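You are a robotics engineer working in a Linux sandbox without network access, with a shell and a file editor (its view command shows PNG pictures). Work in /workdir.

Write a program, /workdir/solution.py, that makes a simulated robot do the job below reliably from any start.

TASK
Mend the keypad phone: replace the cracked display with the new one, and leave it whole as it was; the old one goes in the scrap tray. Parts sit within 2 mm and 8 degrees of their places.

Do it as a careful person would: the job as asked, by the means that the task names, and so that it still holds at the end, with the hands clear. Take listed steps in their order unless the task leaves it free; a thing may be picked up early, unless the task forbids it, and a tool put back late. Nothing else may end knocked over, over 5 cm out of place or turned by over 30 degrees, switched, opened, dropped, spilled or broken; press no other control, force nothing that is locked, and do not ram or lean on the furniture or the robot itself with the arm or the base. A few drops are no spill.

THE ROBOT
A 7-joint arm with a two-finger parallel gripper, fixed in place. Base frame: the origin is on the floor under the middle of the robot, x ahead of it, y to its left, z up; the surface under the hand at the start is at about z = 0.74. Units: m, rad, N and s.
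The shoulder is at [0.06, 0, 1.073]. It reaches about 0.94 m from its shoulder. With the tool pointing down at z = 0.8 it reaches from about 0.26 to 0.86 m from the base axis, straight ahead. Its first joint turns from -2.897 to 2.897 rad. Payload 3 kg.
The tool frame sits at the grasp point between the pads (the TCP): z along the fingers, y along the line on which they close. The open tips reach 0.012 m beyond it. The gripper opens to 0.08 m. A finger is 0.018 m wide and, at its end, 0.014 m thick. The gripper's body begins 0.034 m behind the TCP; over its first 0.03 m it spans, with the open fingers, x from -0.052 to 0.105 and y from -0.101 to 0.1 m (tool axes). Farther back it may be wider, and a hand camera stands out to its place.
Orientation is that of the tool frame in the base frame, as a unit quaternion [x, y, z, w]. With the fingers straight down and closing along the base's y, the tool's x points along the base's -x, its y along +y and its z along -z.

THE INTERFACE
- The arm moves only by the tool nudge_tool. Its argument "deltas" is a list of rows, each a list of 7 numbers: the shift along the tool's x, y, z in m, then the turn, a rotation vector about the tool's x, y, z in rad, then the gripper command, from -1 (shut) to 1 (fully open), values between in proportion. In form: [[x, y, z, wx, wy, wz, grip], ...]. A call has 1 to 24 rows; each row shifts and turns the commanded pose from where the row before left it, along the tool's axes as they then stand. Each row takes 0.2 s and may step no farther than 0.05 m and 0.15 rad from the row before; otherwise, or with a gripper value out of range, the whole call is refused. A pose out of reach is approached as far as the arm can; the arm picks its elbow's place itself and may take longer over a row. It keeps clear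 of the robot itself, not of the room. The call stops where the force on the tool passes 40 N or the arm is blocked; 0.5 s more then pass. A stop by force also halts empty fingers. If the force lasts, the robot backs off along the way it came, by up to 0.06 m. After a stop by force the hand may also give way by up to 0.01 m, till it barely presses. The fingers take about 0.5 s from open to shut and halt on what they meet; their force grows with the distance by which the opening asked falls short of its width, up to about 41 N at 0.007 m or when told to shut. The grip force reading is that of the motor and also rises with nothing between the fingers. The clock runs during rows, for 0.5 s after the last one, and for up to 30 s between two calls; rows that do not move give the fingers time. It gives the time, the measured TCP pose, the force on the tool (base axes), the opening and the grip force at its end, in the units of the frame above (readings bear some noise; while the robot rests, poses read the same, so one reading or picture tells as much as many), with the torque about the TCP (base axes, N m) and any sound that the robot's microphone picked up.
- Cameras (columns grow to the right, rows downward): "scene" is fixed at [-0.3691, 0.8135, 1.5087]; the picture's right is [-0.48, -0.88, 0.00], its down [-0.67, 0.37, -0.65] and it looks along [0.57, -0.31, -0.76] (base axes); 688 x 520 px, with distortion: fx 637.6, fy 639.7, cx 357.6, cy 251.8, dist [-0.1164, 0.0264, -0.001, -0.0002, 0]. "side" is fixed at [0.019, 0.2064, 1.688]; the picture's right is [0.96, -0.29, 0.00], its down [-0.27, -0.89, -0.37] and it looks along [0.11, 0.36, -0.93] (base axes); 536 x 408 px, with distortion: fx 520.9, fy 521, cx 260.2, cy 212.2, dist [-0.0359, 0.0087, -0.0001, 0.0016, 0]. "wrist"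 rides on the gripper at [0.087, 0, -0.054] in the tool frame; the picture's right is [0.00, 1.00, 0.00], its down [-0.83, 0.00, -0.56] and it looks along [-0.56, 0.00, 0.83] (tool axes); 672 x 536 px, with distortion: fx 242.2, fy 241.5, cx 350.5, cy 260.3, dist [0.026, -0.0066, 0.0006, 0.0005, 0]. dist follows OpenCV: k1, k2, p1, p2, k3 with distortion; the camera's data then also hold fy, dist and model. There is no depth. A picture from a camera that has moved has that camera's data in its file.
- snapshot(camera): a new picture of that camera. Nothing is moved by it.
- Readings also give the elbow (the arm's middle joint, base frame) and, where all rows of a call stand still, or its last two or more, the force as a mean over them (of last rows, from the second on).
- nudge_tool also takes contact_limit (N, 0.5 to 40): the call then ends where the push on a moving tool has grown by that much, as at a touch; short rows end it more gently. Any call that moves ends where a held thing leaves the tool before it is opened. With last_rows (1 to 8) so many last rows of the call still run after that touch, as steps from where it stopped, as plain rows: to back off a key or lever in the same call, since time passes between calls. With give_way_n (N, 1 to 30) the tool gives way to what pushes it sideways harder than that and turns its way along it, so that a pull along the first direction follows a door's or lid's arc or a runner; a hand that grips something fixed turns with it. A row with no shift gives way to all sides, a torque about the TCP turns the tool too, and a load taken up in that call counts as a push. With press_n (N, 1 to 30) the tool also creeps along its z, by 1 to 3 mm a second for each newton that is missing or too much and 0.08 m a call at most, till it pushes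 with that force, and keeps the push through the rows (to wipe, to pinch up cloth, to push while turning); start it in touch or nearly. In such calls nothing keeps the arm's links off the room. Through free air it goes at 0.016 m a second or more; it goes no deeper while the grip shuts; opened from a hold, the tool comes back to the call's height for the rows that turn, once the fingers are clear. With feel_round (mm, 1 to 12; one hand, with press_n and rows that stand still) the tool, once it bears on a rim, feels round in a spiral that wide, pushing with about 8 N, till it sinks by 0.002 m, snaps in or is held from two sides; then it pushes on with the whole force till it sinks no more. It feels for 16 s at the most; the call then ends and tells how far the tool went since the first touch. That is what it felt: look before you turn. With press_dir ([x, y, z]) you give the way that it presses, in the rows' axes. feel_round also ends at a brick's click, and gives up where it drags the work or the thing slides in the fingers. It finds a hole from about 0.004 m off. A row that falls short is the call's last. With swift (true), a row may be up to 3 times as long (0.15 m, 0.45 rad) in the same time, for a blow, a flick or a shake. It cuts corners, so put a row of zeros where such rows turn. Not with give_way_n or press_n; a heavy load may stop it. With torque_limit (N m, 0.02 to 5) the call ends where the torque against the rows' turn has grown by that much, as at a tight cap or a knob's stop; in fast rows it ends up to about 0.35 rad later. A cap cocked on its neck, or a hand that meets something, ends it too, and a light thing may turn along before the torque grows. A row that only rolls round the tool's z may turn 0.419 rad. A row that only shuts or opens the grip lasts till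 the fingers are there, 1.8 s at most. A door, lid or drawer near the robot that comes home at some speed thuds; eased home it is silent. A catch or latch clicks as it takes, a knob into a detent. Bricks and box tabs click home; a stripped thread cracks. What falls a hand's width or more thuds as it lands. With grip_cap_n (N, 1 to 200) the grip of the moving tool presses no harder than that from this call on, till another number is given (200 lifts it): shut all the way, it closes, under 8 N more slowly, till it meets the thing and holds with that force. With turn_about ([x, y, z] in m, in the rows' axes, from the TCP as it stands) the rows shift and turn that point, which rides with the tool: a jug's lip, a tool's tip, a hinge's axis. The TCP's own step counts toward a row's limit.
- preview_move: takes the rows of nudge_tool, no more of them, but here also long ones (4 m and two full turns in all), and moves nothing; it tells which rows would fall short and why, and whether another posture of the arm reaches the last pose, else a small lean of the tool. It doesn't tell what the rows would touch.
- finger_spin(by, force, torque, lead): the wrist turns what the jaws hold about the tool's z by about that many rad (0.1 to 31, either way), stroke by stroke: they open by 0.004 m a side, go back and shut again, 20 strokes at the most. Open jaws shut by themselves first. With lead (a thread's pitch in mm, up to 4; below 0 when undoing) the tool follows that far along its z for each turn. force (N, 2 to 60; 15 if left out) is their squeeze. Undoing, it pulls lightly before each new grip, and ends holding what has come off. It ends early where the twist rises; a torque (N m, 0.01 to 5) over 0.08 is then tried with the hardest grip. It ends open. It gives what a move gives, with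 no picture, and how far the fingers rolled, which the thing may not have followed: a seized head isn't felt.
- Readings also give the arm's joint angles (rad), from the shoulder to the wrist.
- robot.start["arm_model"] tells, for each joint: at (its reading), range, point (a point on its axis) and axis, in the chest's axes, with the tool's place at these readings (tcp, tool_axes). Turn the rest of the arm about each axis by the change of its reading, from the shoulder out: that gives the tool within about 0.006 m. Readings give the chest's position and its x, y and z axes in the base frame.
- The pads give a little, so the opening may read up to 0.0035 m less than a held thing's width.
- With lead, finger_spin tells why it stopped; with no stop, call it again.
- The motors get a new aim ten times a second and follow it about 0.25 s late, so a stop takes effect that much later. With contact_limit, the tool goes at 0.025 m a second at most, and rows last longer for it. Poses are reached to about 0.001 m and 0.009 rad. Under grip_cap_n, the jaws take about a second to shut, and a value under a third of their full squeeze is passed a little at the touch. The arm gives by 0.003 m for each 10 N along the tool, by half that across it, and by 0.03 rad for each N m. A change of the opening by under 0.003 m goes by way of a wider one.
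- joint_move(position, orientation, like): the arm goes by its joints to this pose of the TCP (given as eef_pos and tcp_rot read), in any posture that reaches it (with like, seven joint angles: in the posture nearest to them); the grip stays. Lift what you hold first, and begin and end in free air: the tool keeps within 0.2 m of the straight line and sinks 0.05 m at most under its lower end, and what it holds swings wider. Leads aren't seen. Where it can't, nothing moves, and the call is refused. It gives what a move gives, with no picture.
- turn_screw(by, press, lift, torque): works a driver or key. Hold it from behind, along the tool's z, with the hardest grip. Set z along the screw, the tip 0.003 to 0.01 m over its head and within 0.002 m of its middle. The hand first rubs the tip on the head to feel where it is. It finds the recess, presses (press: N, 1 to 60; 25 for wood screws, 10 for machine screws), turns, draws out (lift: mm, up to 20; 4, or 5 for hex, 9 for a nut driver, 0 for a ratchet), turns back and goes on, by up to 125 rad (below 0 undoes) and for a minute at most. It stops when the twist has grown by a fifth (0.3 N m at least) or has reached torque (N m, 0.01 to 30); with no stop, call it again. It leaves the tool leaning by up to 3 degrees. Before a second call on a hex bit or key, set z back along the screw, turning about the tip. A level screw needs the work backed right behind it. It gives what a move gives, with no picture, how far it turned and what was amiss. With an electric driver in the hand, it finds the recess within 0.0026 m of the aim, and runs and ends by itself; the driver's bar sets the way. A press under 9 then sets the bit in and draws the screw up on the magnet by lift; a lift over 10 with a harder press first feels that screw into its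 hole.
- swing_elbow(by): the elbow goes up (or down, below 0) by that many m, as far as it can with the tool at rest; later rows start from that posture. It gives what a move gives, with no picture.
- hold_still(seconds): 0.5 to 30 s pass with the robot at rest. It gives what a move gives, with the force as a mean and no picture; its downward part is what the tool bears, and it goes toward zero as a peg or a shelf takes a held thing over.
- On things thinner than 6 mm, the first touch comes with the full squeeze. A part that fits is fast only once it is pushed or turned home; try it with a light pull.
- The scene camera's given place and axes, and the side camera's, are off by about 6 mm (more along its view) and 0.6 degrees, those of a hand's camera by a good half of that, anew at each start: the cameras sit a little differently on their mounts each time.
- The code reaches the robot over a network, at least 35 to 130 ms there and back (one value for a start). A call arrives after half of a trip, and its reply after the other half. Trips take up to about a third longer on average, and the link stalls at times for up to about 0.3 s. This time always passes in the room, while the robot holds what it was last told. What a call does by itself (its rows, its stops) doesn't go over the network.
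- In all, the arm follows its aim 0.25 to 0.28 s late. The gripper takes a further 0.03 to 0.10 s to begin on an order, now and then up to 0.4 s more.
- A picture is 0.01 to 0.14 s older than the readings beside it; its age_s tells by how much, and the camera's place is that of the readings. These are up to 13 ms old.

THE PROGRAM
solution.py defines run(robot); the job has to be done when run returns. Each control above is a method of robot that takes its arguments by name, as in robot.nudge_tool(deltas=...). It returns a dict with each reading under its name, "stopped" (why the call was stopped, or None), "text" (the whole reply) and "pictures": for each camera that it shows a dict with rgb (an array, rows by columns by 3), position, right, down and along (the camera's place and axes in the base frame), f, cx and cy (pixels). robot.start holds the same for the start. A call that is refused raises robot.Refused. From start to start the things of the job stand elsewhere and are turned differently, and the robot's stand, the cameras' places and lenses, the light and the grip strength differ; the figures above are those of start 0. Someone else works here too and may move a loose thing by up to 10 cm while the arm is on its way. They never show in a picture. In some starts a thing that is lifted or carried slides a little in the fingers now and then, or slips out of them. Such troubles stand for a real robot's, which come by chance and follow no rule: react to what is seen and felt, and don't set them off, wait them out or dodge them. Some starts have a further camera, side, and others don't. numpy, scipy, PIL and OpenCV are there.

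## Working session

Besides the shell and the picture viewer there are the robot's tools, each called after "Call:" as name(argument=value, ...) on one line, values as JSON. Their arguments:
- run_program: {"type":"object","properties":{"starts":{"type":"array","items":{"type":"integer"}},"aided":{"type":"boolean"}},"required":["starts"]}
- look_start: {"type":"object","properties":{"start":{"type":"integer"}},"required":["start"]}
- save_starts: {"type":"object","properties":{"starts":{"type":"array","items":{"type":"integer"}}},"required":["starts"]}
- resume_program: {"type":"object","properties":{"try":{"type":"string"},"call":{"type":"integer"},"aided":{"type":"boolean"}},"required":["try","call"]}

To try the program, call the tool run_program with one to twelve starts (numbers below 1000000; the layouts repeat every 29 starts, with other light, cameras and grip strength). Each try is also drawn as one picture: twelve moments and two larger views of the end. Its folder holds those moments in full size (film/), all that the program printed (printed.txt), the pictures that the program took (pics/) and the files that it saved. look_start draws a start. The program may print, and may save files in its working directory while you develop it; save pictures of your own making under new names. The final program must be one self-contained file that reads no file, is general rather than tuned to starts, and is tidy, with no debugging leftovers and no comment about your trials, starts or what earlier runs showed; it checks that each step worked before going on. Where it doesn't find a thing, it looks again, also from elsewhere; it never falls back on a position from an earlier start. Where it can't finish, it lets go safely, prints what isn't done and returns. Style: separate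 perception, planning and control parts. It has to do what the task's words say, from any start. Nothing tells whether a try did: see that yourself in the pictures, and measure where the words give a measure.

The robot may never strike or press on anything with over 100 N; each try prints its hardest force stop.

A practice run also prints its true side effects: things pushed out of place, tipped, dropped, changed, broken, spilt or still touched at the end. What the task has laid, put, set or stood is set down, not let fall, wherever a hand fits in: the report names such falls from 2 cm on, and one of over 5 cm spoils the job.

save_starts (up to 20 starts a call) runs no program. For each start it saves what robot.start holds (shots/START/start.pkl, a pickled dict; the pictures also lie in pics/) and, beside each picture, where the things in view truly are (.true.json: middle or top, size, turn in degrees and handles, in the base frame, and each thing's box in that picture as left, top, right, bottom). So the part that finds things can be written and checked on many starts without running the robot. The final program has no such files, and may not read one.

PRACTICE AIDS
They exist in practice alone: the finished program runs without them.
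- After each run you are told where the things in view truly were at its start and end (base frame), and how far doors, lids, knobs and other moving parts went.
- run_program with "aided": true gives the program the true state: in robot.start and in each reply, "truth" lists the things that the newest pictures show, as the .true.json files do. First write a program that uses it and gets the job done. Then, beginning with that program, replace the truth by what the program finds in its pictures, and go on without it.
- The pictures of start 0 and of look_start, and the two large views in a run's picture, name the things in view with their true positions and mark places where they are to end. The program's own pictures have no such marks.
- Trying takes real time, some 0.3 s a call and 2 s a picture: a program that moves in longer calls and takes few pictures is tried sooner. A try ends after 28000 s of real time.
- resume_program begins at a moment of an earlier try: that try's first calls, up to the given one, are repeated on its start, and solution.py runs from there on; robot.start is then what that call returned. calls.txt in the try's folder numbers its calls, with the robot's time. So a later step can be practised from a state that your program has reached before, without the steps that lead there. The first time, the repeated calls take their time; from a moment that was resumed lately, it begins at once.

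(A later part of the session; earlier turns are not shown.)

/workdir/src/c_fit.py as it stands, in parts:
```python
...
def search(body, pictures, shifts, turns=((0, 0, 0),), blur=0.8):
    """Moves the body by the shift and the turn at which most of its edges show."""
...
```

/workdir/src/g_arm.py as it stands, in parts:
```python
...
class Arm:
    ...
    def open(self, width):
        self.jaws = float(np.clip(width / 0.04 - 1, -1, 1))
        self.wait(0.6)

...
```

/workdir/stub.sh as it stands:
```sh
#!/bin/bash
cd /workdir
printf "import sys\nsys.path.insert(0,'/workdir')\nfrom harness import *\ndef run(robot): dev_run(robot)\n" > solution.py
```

Call:
run_program(starts=[1000,1001,1002,1003,1004,1005,1006,1007,1008,1009,1010,1011], aided=false)

```text
start 1000: the program ran to its end; ended at 478 s after 288 calls; force stops 0; side effects: none; picture: runs/043_start1000/film.png
truly, at the start (base frame, m): new display middle [0.547, 0.318, 0.755], turned 13.0 degrees; keypad middle [0.47, 0.422, 0.774], turned 0.0 degrees; menu rocker middle [0.47, 0.438, 0.777], turned 0.0 degrees; display frame middle [0.47, 0.474, 0.773], turned 0.0 degrees; front cover middle [0.47, 0.45, 0.774], turned 0.0 degrees; cracked display middle [0.47, 0.471, 0.772], turned 0.0 degrees; scrap top [0.586, 0.495, 0.744], turned 122.0 degrees; thumb nut middle [0.157, 0.484, 0.752], turned 180.0 degrees; thumb nut middle [0.157, 0.537, 0.752], turned 180.0 degrees; nylon washer middle [0.112, 0.529, 0.755], turned 0.0 degrees; nylon washer middle [0.112, 0.463, 0.755], turned 0.0 degrees; thumb nut middle [0.157, 0.432, 0.752], turned 180.0 degrees; corner block middle [0.049, 0.53, 0.753], turned -90.0 degrees; nylon washer middle [0.112, 0.397, 0.755], turned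 0.0 degrees; thumb nut middle [0.157, 0.379, 0.752], turned 180.0 degrees; fittings board middle [0.1, 0.43, 0.746], turned 0.0 degrees
truly, at the end (base frame, m): new display middle [0.47, 0.47, 0.772], turned 0.0 degrees; keypad middle [0.471, 0.422, 0.774], turned 0.0 degrees; menu rocker middle [0.471, 0.437, 0.777], turned 0.0 degrees; display frame middle [0.47, 0.474, 0.773], turned 0.0 degrees; front cover middle [0.47, 0.45, 0.774], turned 0.0 degrees; cracked display middle [0.586, 0.495, 0.746], turned 0.0 degrees; scrap top [0.586, 0.495, 0.744], turned 122.0 degrees; work rest middle [0.315, 0.435, 0.75], turned 0.0 degrees; display rest middle [0.547, 0.318, 0.746], turned 10.0 degrees; scrap tray middle [0.586, 0.495, 0.751], turned 122.0 degrees; thumb nut middle [0.157, 0.379, 0.752], turned 180.0 degrees; keypad phone leaflet middle [0.471, 0.687, 0.873], turned 1.0 degrees; thumb nut middle [0.157, 0.432, 0.752], turned 180.0 degrees; thumb nut middle [0.157, 0.484, 0.752], turned 180.0 degrees; thumb nut middle [0.157, 0.537, 0.752], turned 180.0 degrees; nylon washer middle [0.112, 0.397, 0.755], turned 0.0 degrees
The phone is mended.

start 1001: the program ran to its end; ended at 535 s after 313 calls; force stops 0; side effects: none; picture: runs/043_start1001/film.png
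truly, at the start (base frame, m): new display middle [0.664, 0.416, 0.755], turned -28.0 degrees; keypad middle [0.47, 0.472, 0.774], turned 0.0 degrees; menu rocker middle [0.47, 0.488, 0.777], turned 0.0 degrees; display frame middle [0.47, 0.524, 0.773], turned 0.0 degrees; front cover middle [0.47, 0.5, 0.774], turned 0.0 degrees; cracked display middle [0.47, 0.521, 0.772], turned 0.0 degrees; scrap top [0.625, 0.555, 0.744], turned 0.0 degrees; display rest middle [0.664, 0.416, 0.746], turned -31.0 degrees; work rest middle [0.315, 0.485, 0.75], turned 0.0 degrees
truly, at the end (base frame, m): new display middle [0.47, 0.52, 0.772], turned 0.0 degrees; keypad middle [0.47, 0.472, 0.774], turned 0.0 degrees; menu rocker middle [0.47, 0.487, 0.777], turned 0.0 degrees; display frame middle [0.47, 0.524, 0.773], turned 0.0 degrees; front cover middle [0.47, 0.5, 0.774], turned 0.0 degrees; cracked display middle [0.623, 0.553, 0.746], turned 0.0 degrees; scrap top [0.625, 0.555, 0.744], turned 0.0 degrees; work rest middle [0.315, 0.485, 0.75], turned 0.0 degrees; scrap tray middle [0.625, 0.555, 0.751], turned 0.0 degrees; display rest middle [0.664, 0.416, 0.746], turned -31.0 degrees; thumb nut middle [0.157, 0.429, 0.752], turned 180.0 degrees; thumb nut middle [0.157, 0.482, 0.752], turned 180.0 degrees; keypad phone leaflet middle [0.501, 0.737, 0.873], turned 3.0 degrees; thumb nut middle [0.157, 0.534, 0.752], turned 180.0 degrees; thumb nut middle [0.157, 0.587, 0.752], turned 180.0 degrees; nylon washer middle [0.112, 0.447, 0.755], turned 0.0 degrees
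The old display: the fingers did not close on its sides; trying again.
The phone is mended.

start 1002: the program ran to its end; ended at 521 s after 323 calls; force stops 0; side effects: none; picture: runs/043_start1002/film.png
truly, at the start (base frame, m): new display middle [0.389, 0.58, 0.755], turned -27.0 degrees; keypad middle [0.27, 0.622, 0.774], turned 0.0 degrees; menu rocker middle [0.27, 0.638, 0.777], turned 0.0 degrees; display frame middle [0.27, 0.675, 0.773], turned 0.0 degrees; front cover middle [0.27, 0.65, 0.774], turned 0.0 degrees; cracked display middle [0.27, 0.671, 0.772], turned 0.0 degrees; scrap top [0.425, 0.705, 0.744], turned 0.0 degrees
truly, at the end (base frame, m): new display middle [0.27, 0.671, 0.772], turned 0.0 degrees; keypad middle [0.27, 0.622, 0.774], turned 0.0 degrees; menu rocker middle [0.271, 0.638, 0.777], turned 0.0 degrees; display frame middle [0.27, 0.675, 0.773], turned 0.0 degrees; front cover middle [0.27, 0.65, 0.774], turned 0.0 degrees; cracked display middle [0.421, 0.699, 0.746], turned 0.0 degrees; scrap top [0.425, 0.705, 0.744], turned 0.0 degrees; work rest middle [0.115, 0.635, 0.75], turned 0.0 degrees; display rest middle [0.389, 0.58, 0.746], turned -30.0 degrees; scrap tray middle [0.425, 0.705, 0.751], turned 0.0 degrees; keypad phone leaflet middle [0.259, 0.882, 0.873], turned 1.0 degrees; thumb nut middle [-0.043, 0.579, 0.752], turned 180.0 degrees; thumb nut middle [-0.043, 0.632, 0.752], turned 180.0 degrees; thumb nut middle [-0.043, 0.684, 0.752], turned 180.0 degrees; thumb nut middle [-0.043, 0.737, 0.752], turned 180.0 degrees; nylon washer middle [-0.088, 0.597, 0.755], turned 0.0 degrees
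The phone is mended.

start 1003: the program ran to its end; ended at 500 s after 289 calls; force stops 0; side effects: none; picture: runs/043_start1003/film.png
truly, at the start (base frame, m): new display middle [0.646, 0.466, 0.755], turned 2.0 degrees; keypad middle [0.47, 0.522, 0.774], turned 0.0 degrees; menu rocker middle [0.47, 0.538, 0.777], turned 0.0 degrees; display frame middle [0.47, 0.574, 0.773], turned 0.0 degrees; front cover middle [0.47, 0.55, 0.774], turned 0.0 degrees; cracked display middle [0.47, 0.571, 0.772], turned 0.0 degrees; scrap top [0.625, 0.605, 0.744], turned 0.0 degrees; work rest middle [0.315, 0.535, 0.75], turned 0.0 degrees; thumb nut middle [0.157, 0.479, 0.752], turned 180.0 degrees; thumb nut middle [0.157, 0.532, 0.752], turned 180.0 degrees; nylon washer middle [0.112, 0.431, 0.755], turned 0.0 degrees; nylon washer middle [0.112, 0.497, 0.755], turned 0.0 degrees; thumb nut middle [0.157, 0.584, 0.752], turned 180.0 degrees; display rest middle [0.646, 0.466, 0.746], turned -1.0 degrees; nylon washer middle [0.112, 0.563, 0.755], turned 0.0 degrees; fittings board middle [0.1, 0.53, 0.746], turned 0.0 degrees
truly, at the end (base frame, m): new display middle [0.47, 0.571, 0.772], turned 0.0 degrees; keypad middle [0.471, 0.522, 0.774], turned 0.0 degrees; menu rocker middle [0.471, 0.538, 0.777], turned 0.0 degrees; display frame middle [0.47, 0.574, 0.773], turned 0.0 degrees; front cover middle [0.47, 0.55, 0.774], turned 0.0 degrees; cracked display middle [0.618, 0.597, 0.746], turned 137.0 degrees; scrap top [0.625, 0.605, 0.744], turned 0.0 degrees; work rest middle [0.315, 0.535, 0.75], turned 0.0 degrees; display rest middle [0.646, 0.466, 0.746], turned -1.0 degrees; scrap tray middle [0.625, 0.605, 0.751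], turned 0.0 degrees; thumb nut middle [0.157, 0.479, 0.752], turned 180.0 degrees; thumb nut middle [0.157, 0.532, 0.752], turned 180.0 degrees; keypad phone leaflet middle [0.507, 0.791, 0.873], turned 2.0 degrees; thumb nut middle [0.157, 0.584, 0.752], turned 180.0 degrees; thumb nut middle [0.157, 0.637, 0.752], turned 180.0 degrees; nylon washer middle [0.112, 0.497, 0.755], turned 0.0 degrees
The phone is mended.

start 1004: the program ran to its end; ended at 497 s after 296 calls; force stops 0; side effects: none; picture: runs/043_start1004/film.png
truly, at the start (base frame, m): new display middle [0.454, 0.474, 0.755], turned 7.0 degrees; keypad middle [0.37, 0.522, 0.774], turned 0.0 degrees; menu rocker middle [0.37, 0.538, 0.777], turned 0.0 degrees; front cover middle [0.37, 0.55, 0.774], turned 0.0 degrees; cracked display middle [0.37, 0.571, 0.772], turned 0.0 degrees; scrap top [0.525, 0.605, 0.744], turned 0.0 degrees; thumb nut middle [0.057, 0.479, 0.752], turned 180.0 degrees; nylon washer middle [0.012, 0.497, 0.755], turned 0.0 degrees; nylon washer middle [0.012, 0.431, 0.755], turned 0.0 degrees; thumb nut middle [0.057, 0.532, 0.752], turned 180.0 degrees; nylon washer middle [0.012, 0.563, 0.755], turned 0.0 degrees; corner block middle [-0.048, 0.496, 0.753], turned 90.0 degrees; corner block middle [-0.051, 0.43, 0.753], turned 0.0 degrees; fittings board middle [0.0, 0.53, 0.746], turned 0.0 degrees; thumb nut middle [0.057, 0.584, 0.752], turned 180.0 degrees; corner block middle [-0.048, 0.565, 0.753], turned 180.0 degrees
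truly, at the end (base frame, m): new display middle [0.37, 0.571, 0.772], turned 0.0 degrees; keypad middle [0.371, 0.522, 0.774], turned 0.0 degrees; menu rocker middle [0.371, 0.538, 0.777], turned 0.0 degrees; display frame middle [0.37, 0.574, 0.773], turned 0.0 degrees; front cover middle [0.37, 0.55, 0.774], turned 0.0 degrees; cracked display middle [0.526, 0.606, 0.746], turned 0.0 degrees; scrap top [0.525, 0.605, 0.744], turned 0.0 degrees; work rest middle [0.215, 0.535, 0.75], turned 0.0 degrees; display rest middle [0.454, 0.474, 0.746], turned 4.0 degrees; scrap tray middle [0.525, 0.605, 0.751], turned 0.0 degrees; thumb nut middle [0.057, 0.479, 0.752], turned 180.0 degrees; keypad phone leaflet middle [0.375, 0.784, 0.873], turned 2.0 degrees; thumb nut middle [0.057, 0.532, 0.752], turned 180.0 degrees; thumb nut middle [0.057, 0.584, 0.752], turned 180.0 degrees; thumb nut middle [0.057, 0.637, 0.752], turned 180.0 degrees; nylon washer middle [0.012, 0.497, 0.755], turned 0.0 degrees
The phone is mended.

start 1005: the program ran to its end; ended at 489 s after 296 calls; force stops 0; side effects: none; picture: runs/043_start1005/film.png
truly, at the start (base frame, m): new display middle [0.553, 0.402, 0.755], turned 26.0 degrees; keypad middle [0.37, 0.472, 0.774], turned 0.0 degrees; menu rocker middle [0.37, 0.488, 0.777], turned 0.0 degrees; front cover middle [0.37, 0.5, 0.774], turned 0.0 degrees; cracked display middle [0.37, 0.521, 0.772], turned 0.0 degrees; scrap top [0.525, 0.555, 0.744], turned 0.0 degrees; nylon washer middle [0.012, 0.381, 0.755], turned 0.0 degrees; nylon washer middle [0.012, 0.447, 0.755], turned 0.0 degrees; thumb nut middle [0.057, 0.429, 0.752], turned 180.0 degrees; corner block middle [-0.051, 0.38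, 0.753], turned 0.0 degrees; corner block middle [-0.048, 0.446, 0.753], turned 90.0 degrees; thumb nut middle [0.057, 0.482, 0.752], turned 180.0 degrees; nylon washer middle [0.012, 0.513, 0.755], turned 0.0 degrees; fittings board middle [0.0, 0.48, 0.746], turned 0.0 degrees; corner block middle [-0.048, 0.515, 0.753], turned 180.0 degrees; thumb nut middle [0.057, 0.534, 0.752], turned 180.0 degrees
truly, at the end (base frame, m): new display middle [0.37, 0.521, 0.772], turned 0.0 degrees; keypad middle [0.37, 0.472, 0.774], turned 0.0 degrees; menu rocker middle [0.371, 0.487, 0.777], turned 0.0 degrees; display frame middle [0.37, 0.524, 0.773], turned 0.0 degrees; front cover middle [0.37, 0.5, 0.774], turned 0.0 degrees; cracked display middle [0.526, 0.555, 0.746], turned 0.0 degrees; scrap top [0.525, 0.555, 0.744], turned 0.0 degrees; work rest middle [0.215, 0.485, 0.75], turned 0.0 degrees; display rest middle [0.553, 0.402, 0.746], turned 23.0 degrees; scrap tray middle [0.525, 0.555, 0.751], turned 0.0 degrees; thumb nut middle [0.057, 0.429, 0.752], turned 180.0 degrees; keypad phone leaflet middle [0.351, 0.738, 0.873], turned 3.0 degrees; thumb nut middle [0.057, 0.482, 0.752], turned 180.0 degrees; thumb nut middle [0.057, 0.534, 0.752], turned 180.0 degrees; thumb nut middle [0.057, 0.587, 0.752], turned 180.0 degrees; nylon washer middle [0.012, 0.447, 0.755], turned 0.0 degrees
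The phone is mended.

start 1006: the program ran to its end; ended at 938 s after 563 calls; force stops 0; side effects: none; picture: runs/043_start1006/film.png
truly, at the start (base frame, m): new display middle [0.61, 0.418, 0.755], turned 6.0 degrees; keypad middle [0.47, 0.522, 0.774], turned 0.0 degrees; menu rocker middle [0.47, 0.538, 0.777], turned 0.0 degrees; display frame middle [0.47, 0.575, 0.773], turned 0.0 degrees; front cover middle [0.47, 0.55, 0.774], turned 0.0 degrees; cracked display middle [0.47, 0.571, 0.772], turned 0.0 degrees; scrap top [0.625, 0.605, 0.744], turned 0.0 degrees
truly, at the end (base frame, m): new display middle [0.47, 0.571, 0.772], turned 0.0 degrees; keypad middle [0.47, 0.522, 0.774], turned 0.0 degrees; menu rocker middle [0.471, 0.538, 0.777], turned 0.0 degrees; display frame middle [0.47, 0.575, 0.773], turned 0.0 degrees; front cover middle [0.47, 0.55, 0.774], turned 0.0 degrees; cracked display middle [0.618, 0.599, 0.746], turned 137.0 degrees; scrap top [0.625, 0.605, 0.744], turned 0.0 degrees; work rest middle [0.315, 0.535, 0.75], turned 0.0 degrees; display rest middle [0.61, 0.418, 0.746], turned 3.0 degrees; scrap tray middle [0.625, 0.605, 0.751], turned 0.0 degrees; thumb nut middle [0.157, 0.479, 0.752], turned 180.0 degrees; thumb nut middle [0.157, 0.532, 0.752], turned 180.0 degrees; keypad phone leaflet middle [0.452, 0.798, 0.873], turned 1.0 degrees; thumb nut middle [0.157, 0.584, 0.752], turned 180.0 degrees; thumb nut middle [0.157, 0.637, 0.752], turned 180.0 degrees; nylon washer middle [0.112, 0.497, 0.755], turned 0.0 degrees
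Opening the phone again: the cover cannot be brought to its place.
The phone is mended.

start 1007: the program ran to its end; ended at 554 s after 331 calls; force stops 0; side effects: none; picture: runs/043_start1007/film.png
truly, at the start (base frame, m): new display middle [0.522, 0.586, 0.755], turned -1.0 degrees; keypad middle [0.27, 0.522, 0.774], turned 0.0 degrees; menu rocker middle [0.27, 0.538, 0.777], turned 0.0 degrees; display frame middle [0.27, 0.574, 0.773], turned 0.0 degrees; front cover middle [0.27, 0.55, 0.774], turned 0.0 degrees; cracked display middle [0.27, 0.571, 0.772], turned 0.0 degrees; scrap top [0.38, 0.597, 0.744], turned -100.0 degrees
truly, at the end (base frame, m): new display middle [0.27, 0.571, 0.772], turned 0.0 degrees; keypad middle [0.271, 0.522, 0.774], turned 0.0 degrees; menu rocker middle [0.27, 0.538, 0.777], turned 0.0 degrees; display frame middle [0.27, 0.574, 0.773], turned 0.0 degrees; front cover middle [0.27, 0.55, 0.774], turned 0.0 degrees; cracked display middle [0.38, 0.596, 0.746], turned 0.0 degrees; scrap top [0.38, 0.597, 0.744], turned -100.0 degrees; work rest middle [0.115, 0.535, 0.75], turned 0.0 degrees; scrap tray middle [0.38, 0.597, 0.751], turned -100.0 degrees; keypad phone leaflet middle [0.28, 0.78, 0.873], turned 0.0 degrees; thumb nut middle [-0.043, 0.479, 0.752], turned 180.0 degrees; thumb nut middle [-0.043, 0.532, 0.752], turned 180.0 degrees; thumb nut middle [-0.043, 0.584, 0.752], turned 180.0 degrees; thumb nut middle [-0.043, 0.637, 0.752], turned 180.0 degrees; nylon washer middle [-0.088, 0.497, 0.755], turned 0.0 degrees; nylon washer middle [-0.088, 0.431, 0.755], turned 0.0 degrees
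The phone is mended.

start 1008: the program ran to its end; ended at 485 s after 296 calls; force stops 0; side effects: none; picture: runs/043_start1008/film.png
truly, at the start (base frame, m): new display middle [0.575, 0.388, 0.755], turned 24.0 degrees; keypad middle [0.42, 0.422, 0.774], turned 0.0 degrees; menu rocker middle [0.42, 0.438, 0.777], turned 0.0 degrees; front cover middle [0.42, 0.45, 0.774], turned 0.0 degrees; cracked display middle [0.42, 0.471, 0.772], turned 0.0 degrees; scrap top [0.575, 0.505, 0.744], turned 0.0 degrees; thumb nut middle [0.107, 0.484, 0.752], turned 180.0 degrees; thumb nut middle [0.107, 0.537, 0.752], turned 180.0 degrees; thumb nut middle [0.107, 0.432, 0.752], turned 180.0 degrees; nylon washer middle [0.062, 0.463, 0.755], turned 0.0 degrees; nylon washer middle [0.062, 0.529, 0.755], turned 0.0 degrees; thumb nut middle [0.107, 0.379, 0.752], turned 180.0 degrees; nylon washer middle [0.062, 0.397, 0.755], turned 0.0 degrees; fittings board middle [0.05, 0.43, 0.746], turned 0.0 degrees; work rest middle [0.265, 0.435, 0.75], turned 0.0 degrees; corner block middle [-0.001, 0.53, 0.753], turned -90.0 degrees
truly, at the end (base frame, m): new display middle [0.42, 0.471, 0.772], turned 0.0 degrees; keypad middle [0.42, 0.422, 0.774], turned 0.0 degrees; menu rocker middle [0.421, 0.438, 0.777], turned 0.0 degrees; display frame middle [0.42, 0.475, 0.773], turned 0.0 degrees; front cover middle [0.42, 0.45, 0.774], turned 0.0 degrees; cracked display middle [0.575, 0.504, 0.746], turned 0.0 degrees; scrap top [0.575, 0.505, 0.744], turned 0.0 degrees; work rest middle [0.265, 0.435, 0.75], turned 0.0 degrees; display rest middle [0.575, 0.388, 0.746], turned 21.0 degrees; scrap tray middle [0.575, 0.505, 0.751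], turned 0.0 degrees; thumb nut middle [0.107, 0.379, 0.752], turned 180.0 degrees; thumb nut middle [0.107, 0.432, 0.752], turned 180.0 degrees; keypad phone leaflet middle [0.417, 0.691, 0.873], turned -1.0 degrees; thumb nut middle [0.107, 0.484, 0.752], turned 180.0 degrees; thumb nut middle [0.107, 0.537, 0.752], turned 180.0 degrees; nylon washer middle [0.062, 0.397, 0.755], turned 0.0 degrees
The phone is mended.

start 1009: the program ran to its end; ended at 513 s after 310 calls; force stops 0; side effects: none; picture: runs/043_start1009/film.png
truly, at the start (base frame, m): new display middle [0.679, 0.434, 0.755], turned 36.0 degrees; keypad middle [0.57, 0.522, 0.774], turned 0.0 degrees; menu rocker middle [0.57, 0.538, 0.777], turned 0.0 degrees; front cover middle [0.57, 0.55, 0.774], turned 0.0 degrees; cracked display middle [0.57, 0.571, 0.772], turned 0.0 degrees; scrap top [0.687, 0.605, 0.744], turned -146.0 degrees; nylon washer middle [0.212, 0.431, 0.755], turned 0.0 degrees; corner block middle [0.149, 0.429, 0.753], turned 0.0 degrees; nylon washer middle [0.212, 0.497, 0.755], turned 0.0 degrees; thumb nut middle [0.257, 0.479, 0.752], turned 180.0 degrees; corner block middle [0.152, 0.495, 0.753], turned 90.0 degrees; thumb nut middle [0.257, 0.531, 0.752], turned 180.0 degrees; fittings board middle [0.2, 0.53, 0.746], turned 0.0 degrees; nylon washer middle [0.212, 0.563, 0.755], turned 0.0 degrees; corner block middle [0.152, 0.564, 0.753], turned 180.0 degrees; thumb nut middle [0.257, 0.584, 0.752], turned 180.0 degrees
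truly, at the end (base frame, m): new display middle [0.57, 0.571, 0.772], turned 0.0 degrees; keypad middle [0.57, 0.522, 0.774], turned 0.0 degrees; menu rocker middle [0.571, 0.537, 0.777], turned 0.0 degrees; display frame middle [0.57, 0.574, 0.773], turned 0.0 degrees; front cover middle [0.57, 0.55, 0.774], turned 0.0 degrees; cracked display middle [0.673, 0.592, 0.746], turned 134.0 degrees; scrap top [0.687, 0.605, 0.744], turned -146.0 degrees; work rest middle [0.415, 0.535, 0.75], turned 0.0 degrees; display rest middle [0.679, 0.434, 0.746], turned 33.0 degrees; scrap tray middle [0.687, 0.605, 0.751], turned -146.0 degrees; thumb nut middle [0.257, 0.479, 0.752], turned 180.0 degrees; thumb nut middle [0.257, 0.531, 0.752], turned 180.0 degrees; keypad phone leaflet middle [0.561, 0.8, 0.873], turned -1.0 degrees; thumb nut middle [0.257, 0.584, 0.752], turned 180.0 degrees; thumb nut middle [0.257, 0.637, 0.752], turned 180.0 degrees; nylon washer middle [0.212, 0.497, 0.755], turned 0.0 degrees
The phone is mended.

start 1010: the program ran to its end; ended at 487 s after 303 calls; force stops 0; side effects: none; picture: runs/043_start1010/film.png
truly, at the start (base frame, m): new display middle [0.318, 0.465, 0.755], turned -9.0 degrees; keypad middle [0.22, 0.572, 0.774], turned 0.0 degrees; menu rocker middle [0.22, 0.588, 0.777], turned 0.0 degrees; display frame middle [0.22, 0.625, 0.773], turned 0.0 degrees; front cover middle [0.22, 0.6, 0.774], turned 0.0 degrees; cracked display middle [0.22, 0.621, 0.772], turned 0.0 degrees; scrap top [0.332, 0.649, 0.744], turned -63.0 degrees; nylon washer middle [-0.138, 0.481, 0.755], turned 0.0 degrees; corner block middle [-0.201, 0.48, 0.753], turned 0.0 degrees; nylon washer middle [-0.138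, 0.547, 0.755], turned 0.0 degrees; thumb nut middle [-0.093, 0.529, 0.752], turned 180.0 degrees; corner block middle [-0.198, 0.546, 0.753], turned 90.0 degrees; thumb nut middle [-0.093, 0.582, 0.752], turned 180.0 degrees; fittings board middle [-0.15, 0.58, 0.746], turned 0.0 degrees; nylon washer middle [-0.138, 0.613, 0.755], turned 0.0 degrees; corner block middle [-0.198, 0.615, 0.753], turned 180.0 degrees
truly, at the end (base frame, m): new display middle [0.22, 0.621, 0.772], turned 0.0 degrees; keypad middle [0.221, 0.572, 0.774], turned 0.0 degrees; menu rocker middle [0.221, 0.588, 0.777], turned 0.0 degrees; display frame middle [0.22, 0.625, 0.773], turned 0.0 degrees; front cover middle [0.22, 0.6, 0.774], turned 0.0 degrees; cracked display middle [0.331, 0.651, 0.746], turned 0.0 degrees; scrap top [0.332, 0.649, 0.744], turned -63.0 degrees; work rest middle [0.065, 0.585, 0.75], turned 0.0 degrees; display rest middle [0.318, 0.465, 0.746], turned -12.0 degrees; scrap tray middle [0.332, 0.649, 0.751], turned -63.0 degrees; thumb nut middle [-0.093, 0.529, 0.752], turned 180.0 degrees; keypad phone leaflet middle [0.162, 0.839, 0.873], turned 1.0 degrees; thumb nut middle [-0.093, 0.582, 0.752], turned 180.0 degrees; thumb nut middle [-0.093, 0.634, 0.752], turned 180.0 degrees; thumb nut middle [-0.093, 0.687, 0.752], turned 180.0 degrees; nylon washer middle [-0.138, 0.547, 0.755], turned 0.0 degrees
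The phone is mended.

start 1011: the program ran to its end; ended at 474 s after 285 calls; force stops 0; side effects: none; picture: runs/043_start1011/film.png
truly, at the start (base frame, m): new display middle [0.674, 0.192, 0.755], turned -8.0 degrees; keypad middle [0.631, 0.32, 0.774], turned -45.0 degrees; menu rocker middle [0.642, 0.331, 0.777], turned -45.0 degrees; display frame middle [0.668, 0.357, 0.773], turned -45.0 degrees; front cover middle [0.651, 0.339, 0.774], turned -45.0 degrees; cracked display middle [0.665, 0.354, 0.772], turned -45.0 degrees; scrap top [0.799, 0.269, 0.744], turned -45.0 degrees
truly, at the end (base frame, m): new display middle [0.666, 0.354, 0.772], turned -45.0 degrees; keypad middle [0.631, 0.319, 0.774], turned -45.0 degrees; menu rocker middle [0.642, 0.33, 0.777], turned -45.0 degrees; display frame middle [0.668, 0.357, 0.773], turned -45.0 degrees; front cover middle [0.651, 0.339, 0.774], turned -45.0 degrees; cracked display middle [0.799, 0.269, 0.746], turned -45.0 degrees; scrap top [0.799, 0.269, 0.744], turned -45.0 degrees; work rest middle [0.53, 0.438, 0.75], turned -45.0 degrees; display rest middle [0.674, 0.192, 0.746], turned -11.0 degrees; scrap tray middle [0.799, 0.269, 0.751], turned -45.0 degrees; thumb nut middle [0.379, 0.51, 0.752], turned 135.0 degrees; keypad phone leaflet middle [0.801, 0.524, 0.873], turned -47.0 degrees; thumb nut middle [0.416, 0.548, 0.752], turned 135.0 degrees; thumb nut middle [0.454, 0.585, 0.752], turned 135.0 degrees; thumb nut middle [0.491, 0.622, 0.752], turned 135.0 degrees; nylon washer middle [0.36, 0.555, 0.755], turned -45.0 degrees
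The phone is mended.
```

View /workdir/runs/043_start1006/film.png

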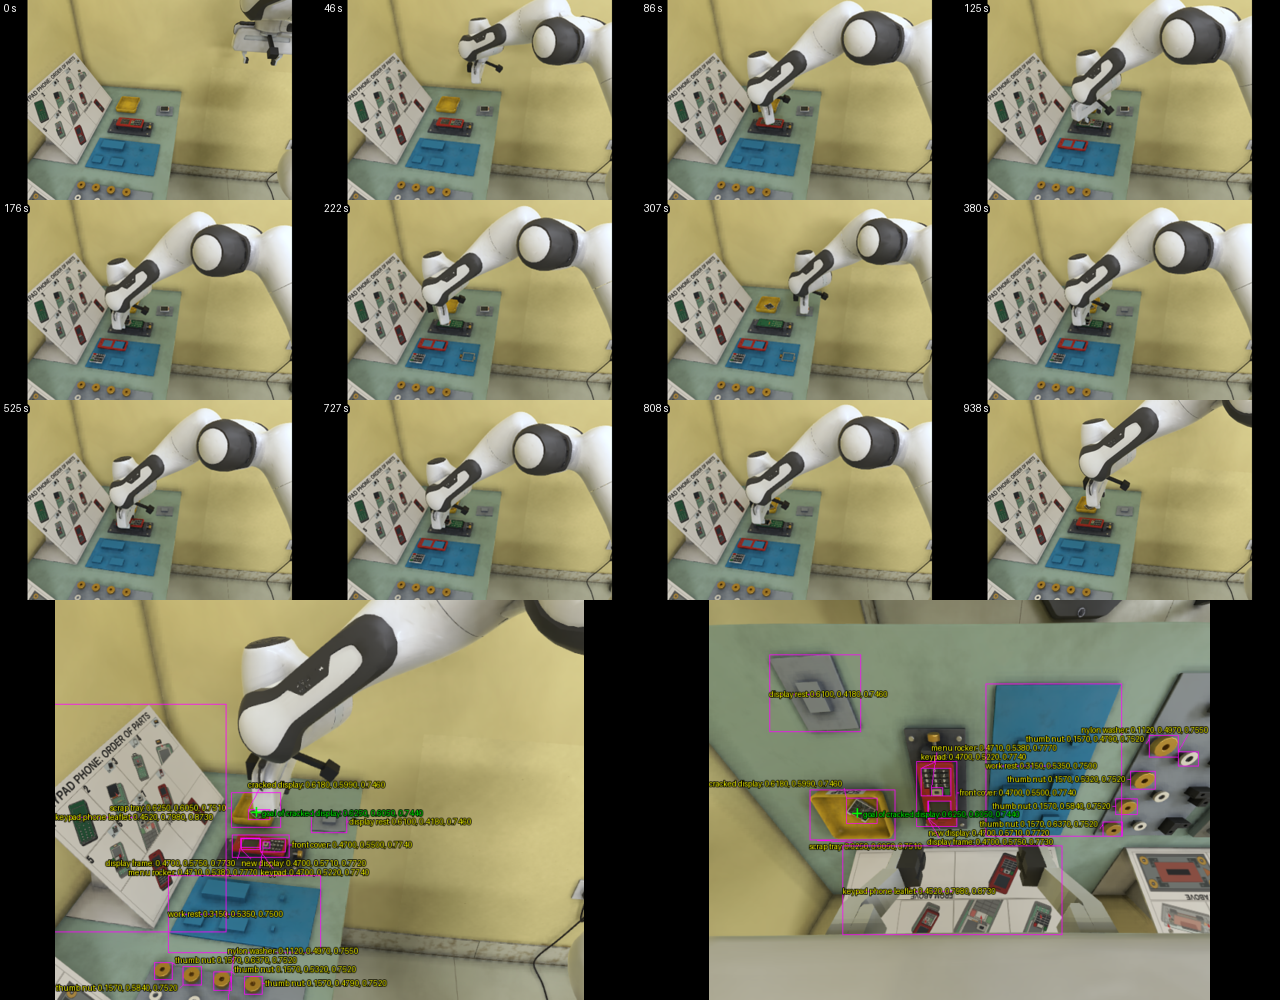

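```bash
cd /workdir/runs/043_start1006; ls; ls pics | wc -l; cat printed.txt; wc calls.txt; sed -n '215,275p' calls.txt | cut -c1-220
```

```text
calls.txt
film
film.png
pics
printed.txt
solution.py
214
Opening the phone again: the cover cannot be brought to its place.
The phone is mended.
  563  2252 12586 calls.txt
215 379.7 s nudge_tool
216 380.9 s nudge_tool
217 381.0 s snapshot
218 382.2 s nudge_tool
219 383.3 s nudge_tool
220 384.3 s nudge_tool
221 385.3 s nudge_tool
222 386.3 s nudge_tool
223 387.3 s nudge_tool
224 388.3 s nudge_tool
225 389.3 s nudge_tool
226 390.3 s nudge_tool
227 391.3 s nudge_tool
228 392.3 s nudge_tool
229 394.7 s nudge_tool
230 396.1 s nudge_tool
231 398.5 s nudge_tool
232 401.3 s nudge_tool
233 403.5 s nudge_tool
234 405.3 s nudge_tool
235 406.7 s nudge_tool
236 407.9 s nudge_tool
237 410.0 s nudge_tool
238 410.0 s snapshot
239 413.1 s nudge_tool
240 413.2 s snapshot
241 416.3 s nudge_tool
242 416.4 s snapshot
243 419.4 s nudge_tool
244 419.5 s snapshot
245 422.6 s nudge_tool
246 422.7 s snapshot
247 425.7 s nudge_tool
248 425.8 s snapshot
249 427.2 s nudge_tool
250 429.2 s nudge_tool
251 432.8 s nudge_tool
252 433.8 s nudge_tool
253 434.9 s nudge_tool
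254 435.9 s nudge_tool
255 436.9 s nudge_tool
256 437.9 s nudge_tool
257 438.9 s nudge_tool
258 439.9 s nudge_tool
259 441.7 s nudge_tool
260 443.6 s nudge_tool
261 445.2 s nudge_tool
262 446.6 s nudge_tool
263 448.8 s nudge_tool
264 450.4 s nudge_tool
265 450.5 s snapshot
266 454.0 s nudge_tool
267 455.2 s nudge_tool
268 455.3 s snapshot
269 456.5 s nudge_tool
270 459.7 s nudge_tool
271 461.1 s nudge_tool
272 463.1 s nudge_tool
273 465.9 s nudge_tool
274 468.3 s nudge_tool
275 470.2 s nudge_tool
```

```bash
cd /workdir; ./stub.sh; ls runs/043_start1006/pics | sed -n '1,214p' | tr '\n' ' ' | cut -c1-2500; grep -n snapshot runs/043_start1006/calls.txt | awk '{printf "%s ", $1}' | sed 's/[0-9]*://g'
```

```text
000_scene.json 000_scene.png 000_side.json 000_side.png 000_wrist.json 000_wrist.png 004_wrist.json 004_wrist.png 007_wrist.json 007_wrist.png 009_wrist.json 009_wrist.png 012_wrist.json 012_wrist.png 014_wrist.json 014_wrist.png 017_wrist.json 017_wrist.png 019_wrist.json 019_wrist.png 021_wrist.json 021_wrist.png 024_wrist.json 024_wrist.png 026_wrist.json 026_wrist.png 028_wrist.json 028_wrist.png 042_wrist.json 042_wrist.png 044_wrist.json 044_wrist.png 063_wrist.json 063_wrist.png 072_wrist.json 072_wrist.png 074_wrist.json 074_wrist.png 077_wrist.json 077_wrist.png 079_wrist.json 079_wrist.png 091_wrist.json 091_wrist.png 100_wrist.json 100_wrist.png 102_wrist.json 102_wrist.png 104_wrist.json 104_wrist.png 107_wrist.json 107_wrist.png 130_wrist.json 130_wrist.png 138_wrist.json 138_wrist.png 141_wrist.json 141_wrist.png 143_wrist.json 143_wrist.png 145_wrist.json 145_wrist.png 148_wrist.json 148_wrist.png 174_wrist.json 174_wrist.png 177_wrist.json 177_wrist.png 186_wrist.json 186_wrist.png 189_wrist.json 189_wrist.png 191_wrist.json 191_wrist.png 195_wrist.json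 195_wrist.png 197_wrist.json 197_wrist.png 212_wrist.json 212_wrist.png 215_wrist.json 215_wrist.png 231_wrist.json 231_wrist.png 233_wrist.json 233_wrist.png 235_wrist.json 235_wrist.png 237_wrist.json 237_wrist.png 249_wrist.json 249_wrist.png 253_wrist.json 253_wrist.png 275_wrist.json 275_wrist.png 277_wrist.json 277_wrist.png 279_wrist.json 279_wrist.png 281_wrist.json 281_wrist.png 284_wrist.json 284_wrist.png 286_wrist.json 286_wrist.png 304_wrist.json 304_wrist.png 307_wrist.json 307_wrist.png 319_wrist.json 319_wrist.png 321_wrist.json 321_wrist.png 323_wrist.json 323_wrist.png 325_wrist.json 325_wrist.png 327_wrist.json 327_wrist.png 329_wrist.json 329_wrist.png 340_wrist.json 340_wrist.png 343_wrist.json 343_wrist.png 361_wrist.json 361_wrist.png 376_wrist.json 376_wrist.png 378_wrist.json 378_wrist.png 403_wrist.json 403_wrist.png 405_wrist.json 405_wrist.png 421_wrist.json 421_wrist.png 428_wrist.json 428_wrist.png 430_wrist.json 430_wrist.png 433_wrist.json 433_wrist.png 435_wrist.json 435_wrist.png 450_wrist.json 450_wrist.png 458_wrist.json 458_wrist.png 460_wrist.json 460_wrist.png 462_wrist.json 462_wrist.png 464_wrist.json 464_wrist.png 490_wrist.json 490_wrist.png 497_wrist.json 497_wrist.png 499_wrist.json 499_wrist.png 501_wrist.json 501_wrist.png 503_wrist.json 503_wrist.png 505_wrist.json 505_wrist.png 507_wrist.json 507_wrist.png 521_wrist.json 521_wrist.png 524_wris
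3 5 7 9 11 13 15 17 19 21 23 33 35 50 57 59 61 63 73 80 82 84 86 107 114 116 118 120 122 146 149 156 159 161 164 166 180 183 197 199 201 203 214 217 238 240 242 244 246 248 265 268 279 281 283 285 287 289 299 302 319 333 335 359 361 376 383 385 387 389 404 411 413 415 417 442 449 451 453 455 457 459 472 475 486 488 490 492 494 496 506 509 520 522 524 526 528 530 540 543 555 557 559 561 
```

Call:
run_program(starts=[1006], aided=true)

```text
start 1006: the program ran to its end; ended at 535 s after 312 calls; force stops 0; side effects: none; picture: runs/044_start1006/film.png
truly, at the start (base frame, m): new display middle [0.61, 0.418, 0.755], turned 6.0 degrees; keypad middle [0.47, 0.522, 0.774], turned 0.0 degrees; menu rocker middle [0.47, 0.538, 0.777], turned 0.0 degrees; display frame middle [0.47, 0.575, 0.773], turned 0.0 degrees; front cover middle [0.47, 0.55, 0.774], turned 0.0 degrees; cracked display middle [0.47, 0.571, 0.772], turned 0.0 degrees; scrap top [0.625, 0.605, 0.744], turned 0.0 degrees
truly, at the end (base frame, m): new display middle [0.47, 0.571, 0.772], turned 0.0 degrees; keypad middle [0.47, 0.522, 0.774], turned 0.0 degrees; menu rocker middle [0.471, 0.538, 0.777], turned 0.0 degrees; display frame middle [0.47, 0.575, 0.773], turned 0.0 degrees; front cover middle [0.47, 0.55, 0.774], turned 0.0 degrees; cracked display middle [0.617, 0.597, 0.746], turned 137.0 degrees; scrap top [0.625, 0.605, 0.744], turned 0.0 degrees; work rest middle [0.315, 0.535, 0.75], turned 0.0 degrees; display rest middle [0.61, 0.418, 0.746], turned 3.0 degrees; scrap tray middle [0.625, 0.605, 0.751], turned 0.0 degrees; thumb nut middle [0.157, 0.479, 0.752], turned 180.0 degrees; thumb nut middle [0.157, 0.532, 0.752], turned 180.0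 degrees; keypad phone leaflet middle [0.452, 0.798, 0.873], turned 1.0 degrees; thumb nut middle [0.157, 0.584, 0.752], turned 180.0 degrees; thumb nut middle [0.157, 0.637, 0.752], turned 180.0 degrees; nylon washer middle [0.112, 0.497, 0.755], turned 0.0 degrees
MENDED
calls 312 pics 64 sim 534.9 real 535
```

```bash
cd /workdir; sed -n '276,392p' runs/043_start1006/calls.txt | awk '{printf "%s:%s%s ", $1,$2,($4=="snapshot"?"S":"")}'; echo; python - <<'E'
import cv2,numpy as np
ids=[304,307,319,321,323,325,327,329,340,343,361,376,378,403,405,421]
ims=[]
for i in ids:
    im=cv2.imread(f'runs/043_start1006/pics/{i:03d}_wrist.png')[100:420,170:530].copy()
    cv2.putText(im,str(i),(5,20),0,0.7,(0,255,255),2); ims.append(im)
cv2.imwrite('v/m.png',np.vstack([np.hstack(ims[i:i+4]) for i in range(0,16,4)]))
E
grep -n "heard\|snap\|pop" runs/044_start1006/dev.txt | cut -c1-260
```

```text
276:471.6 277:472.8 278:474.8 279:474.9S 280:477.9 281:478.0S 282:481.1 283:481.2S 284:484.2 285:484.3S 286:487.4 287:487.5S 288:490.5 289:490.6S 290:492.1 291:494.1 292:498.0 293:499.8 294:501.7 295:503.5 296:504.9 297:507.1 298:508.7 299:508.8S 300:511.3 301:512.5 302:512.6S 303:513.8 304:514.8 305:515.8 306:516.9 307:517.9 308:518.9 309:521.4 310:522.8 311:524.8 312:527.2 313:529.6 314:534.4 315:536.4 316:538.4 317:539.8 318:541.0 319:541.1S 320:542.4 321:543.4 322:544.4 323:545.4 324:548.0 325:549.4 326:551.8 327:554.4 328:556.6 329:558.4 330:560.2 331:561.4 332:563.4 333:563.5S 334:566.5 335:566.6S 336:568.1 337:570.1 338:572.8 339:574.8 340:576.8 341:579.2 342:581.0 343:582.0 344:583.2 345:585.6 346:587.6 347:589.6 348:592.0 349:593.9 350:594.9 351:596.1 352:598.5 353:600.5 354:602.5 355:604.9 356:606.7 357:607.7 358:609.8 359:609.8S 360:612.9 361:613.0S 362:614.5 363:616.5 364:619.1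 365:620.1 366:621.1 367:622.1 368:623.1 369:624.1 370:626.1 371:628.6 372:630.5 373:631.9 374:634.1 375:635.7 376:635.8S 377:638.4 378:640.4 379:643.0 380:644.4 381:645.8 382:647.9 383:647.9S 384:651.0 385:651.1S 386:654.2 387:654.3S 388:657.3 389:657.4S 390:658.9 391:660.9 392:663.5 
12:      #52 8  [470.6 550.2 789.6] F [-0.1, -0.3, 0.1] op 0.0493 31.3  pop t 107.8
32:      #103 4 {'grip_cap_n': 4} [469.2 571.4 783.9] F [0.35, 0.01, 0.2] op 0.0393 4.5  pop t 186.4
77:      #218 11 {'press_n': 2.5} [469.9 570.2 783.6] F [2.81, 4.24, 2.47] op 0.0388 18.6  snap t 388.3
113:      #298 9 {'press_n': 2.5} [469.7 549.3 783.5] F [0.91, 3.42, 1.44] op 0.0496 30.9  snap t 513.8
```

View /workdir/v/m.png

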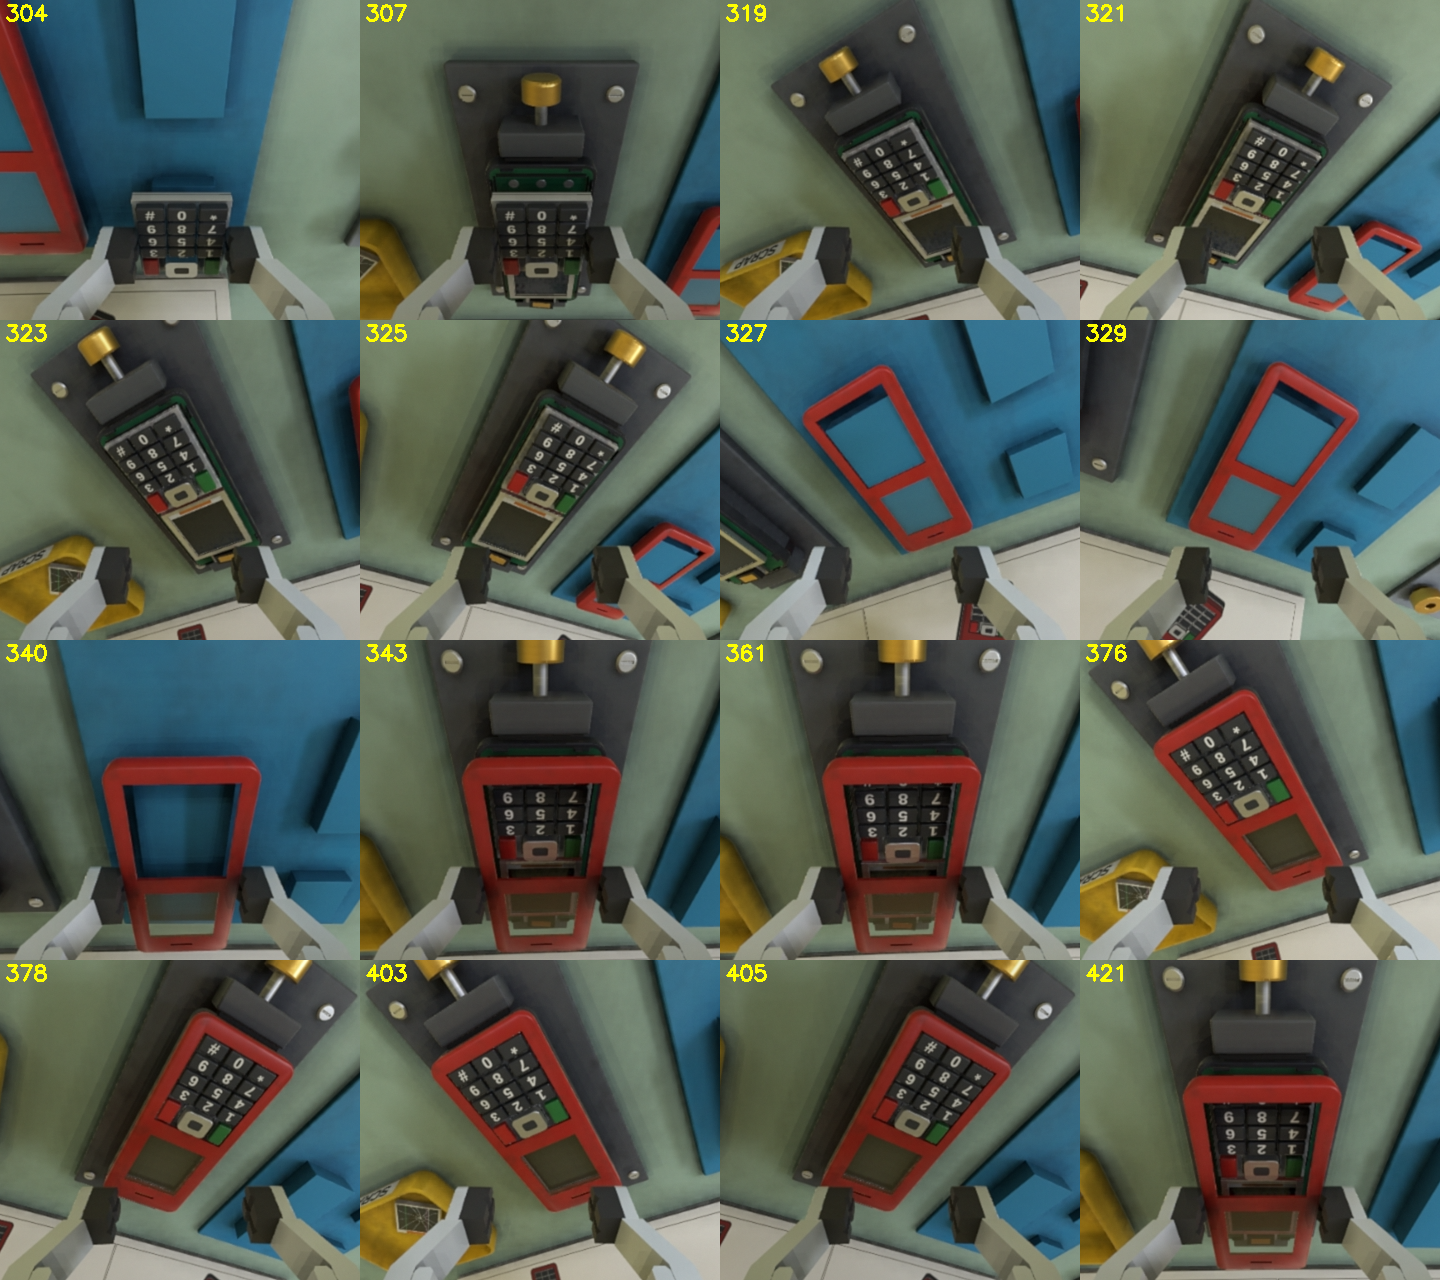

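```bash
cd /workdir; cat > solution.py <<'E'
def run(robot):
    s=robot.start
    print({k:s.get(k) for k in ('time_s','eef_pos','contact_force','mean force','heard','opening','stopped')})
E
```

```text
(no output)
```

Call:
resume_program(try="043_start1006", call=312)

```text
start 1006: the program ran to its end; ended at 537 s after 0 calls; force stops 2, the hardest at 58 N; side effects: kp cover is still touched; picture: runs/045_start1006/film.png
truly, at the start (base frame, m): new display middle [0.61, 0.418, 0.755], turned 6.0 degrees; keypad middle [0.47, 0.522, 0.774], turned 0.0 degrees; menu rocker middle [0.47, 0.538, 0.777], turned 0.0 degrees; display frame middle [0.47, 0.575, 0.773], turned 0.0 degrees; front cover middle [0.47, 0.55, 0.774], turned 0.0 degrees; cracked display middle [0.47, 0.571, 0.772], turned 0.0 degrees; scrap top [0.625, 0.605, 0.744], turned 0.0 degrees
truly, at the end (base frame, m): new display middle [0.577, 0.514, 0.742], turned -81.0 degrees; ear speaker middle [0.474, 0.598, 0.776], turned -4.0 degrees; keypad middle [0.276, 0.627, 0.757], turned 0.0 degrees; menu rocker middle [0.276, 0.643, 0.76], turned 0.0 degrees; display frame middle [0.47, 0.574, 0.774], turned -2.0 degrees; front cover middle [0.468, 0.548, 0.783], turned 0.0 degrees; cracked display middle [0.47, 0.571, 0.772], turned -1.0 degrees; scrap top [0.628, 0.606, 0.744], turned 1.0 degrees; display rest middle [0.539, 0.514, 0.753], turned 3.0 degrees; work rest middle [0.315, 0.535, 0.75], turned 0.0 degrees; scrap tray middle [0.628, 0.606, 0.751], turned 1.0 degrees; keypad phone leaflet middle [0.452, 0.798, 0.873], turned 1.0 degrees; thumb nut middle [0.157, 0.532, 0.752], turned 180.0 degrees; thumb nut middle [0.157, 0.584, 0.752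], turned 180.0 degrees; thumb nut middle [0.157, 0.479, 0.752], turned 180.0 degrees; thumb nut middle [0.157, 0.637, 0.752], turned 180.0 degrees
{'time_s': 537.1, 'eef_pos': [0.468, 0.5475, 0.7828], 'contact_force': [-1.4, -0.4, 1.6], 'mean force': [-0.62, -0.79, 2.36], 'heard': None, 'opening': 0.0494, 'stopped': None}
```

```bash
cd /workdir; cat runs/*/moves.txt | grep -o "\(snap\|pop\|thud\|click\|tick\|clack\)[a-z ,;()0-9x']*$" | sort | uniq -c | sort -rn | head -20; grep -l "snap.*pop\|pop.*snap" runs/*/moves.txt | head
```

```text
    128 pop
     63 snap
```

```bash
cd /workdir; python - <<'E'
import glob,re,collections
C=collections.Counter()
for f in sorted(glob.glob('runs/0[1-4]*/moves.txt')):
    seq=[]
    for l in open(f):
        m=re.search(r'((snap|pop)[a-z, ]*)$',l.strip())
        if m:
            w=l.split()
            seq.append((w[1][:3]+' '+w[2][:5],m.group(1)))
    key=' | '.join(f'{a}:{b}' for a,b in seq)
    C[key]+=1
    if C[key]==1 and len(seq)>4: print(f,key)
print()
for k,v in C.most_common(8): print(v,k)
E
```

```text
runs/023_start23/moves.txt set cover:pop | set frame:pop | set frame:snap | set frame:pop | ins frame:snap | ins cover:snap
runs/023_start4/moves.txt set cover:pop | set cover:snap | set cover:pop | set frame:pop | ins frame:snap | ins cover:snap
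runs/028_start114/moves.txt set cover:pop | set frame:pop | ins frame:snap | ins frame:pop | ins frame:snap | ins cover:snap
runs/037_start50/moves.txt set cover:pop | set frame:pop | ins frame:snap | set frame:pop | ins frame:snap

24 set cover:pop | set frame:pop | ins frame:snap | ins cover:snap
21 set cover:pop | set frame:pop
18 set cover:pop
15 
2 set cover:pop | set frame:pop | ins frame:snap
1 set cover:pop | set frame:pop | set frame:snap | set frame:pop | ins frame:snap | ins cover:snap
1 set cover:pop | set cover:snap | set cover:pop | set frame:pop | ins frame:snap | ins cover:snap
1 set cover:pop | ins speak:pop | ins speak:snap
```

```bash
cd /workdir; ./stub.sh; cat ev.py; cat t26.py
```

```text
import sys,glob,re
for d in sorted(glob.glob(f'runs/{sys.argv[1]}*')):
    import os
    f=d+'/dev.txt' if os.path.exists(d+'/dev.txt') else d+'/printed.txt'
    out=[]
    for l in open(f):
        if l.startswith('=='): out.append('|'+''.join(w[0] for w in l.split('#')[0].split()[1:]))
        elif l.startswith('The '): out.append('['+l.strip().split(':')[1].split(';')[0].strip()+']')
        elif 'DROP' in l: out.append('DROP')
        elif l.startswith('   rub'): out.append('RUB')
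        elif l.startswith('   grip'): out.append('G')
        elif 'tuck (' in l: out.append('T' if 'True' in l else 'tuckFAIL')
        elif l.startswith('NOT') or l.startswith('MENDED') or 'Error' in l: out.append(l.strip())
        else:
            m=re.findall(r'(snap|pop|thud|click|crack\w*) t ',l)
            if m and not l.strip().startswith('grasp'): out.append(m[0].upper())
    print(d[5:],' '.join(out))
import glob,re,os,sys
for d in sorted(glob.glob('runs/0[2-9]*')):
    if d.startswith('runs/026') or not os.path.exists(d+'/dev.txt') or not os.path.exists(d+'/moves.txt'): continue
    if len(sys.argv)>1 and not any(d.startswith('runs/'+a) for a in sys.argv[1:]): continue
    L=open(d+'/dev.txt').readlines(); M={int(l.split()[0]):l.strip() for l in open(d+'/moves.txt')}
    for i,l in enumerate(L):
        if l.startswith('The ') and ('slipped' in l or 'too high' in l or 'not show' in l):
            n=int(re.search(r'#(\d+)',L[i+1]).group(1))
            print('##',d,l.strip())
            for k in range(n-2,n+1):
                if k in M: print('    ',re.sub(r'\[-?0?\.?\d[^\]]*,[^\]]*,[^\]]*,[^\]]*\]','',M[k])[:200])
            for x in L[i+1:i+12]:
                if 'locate' in x: print('    ',x.strip()[:200]); break
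```

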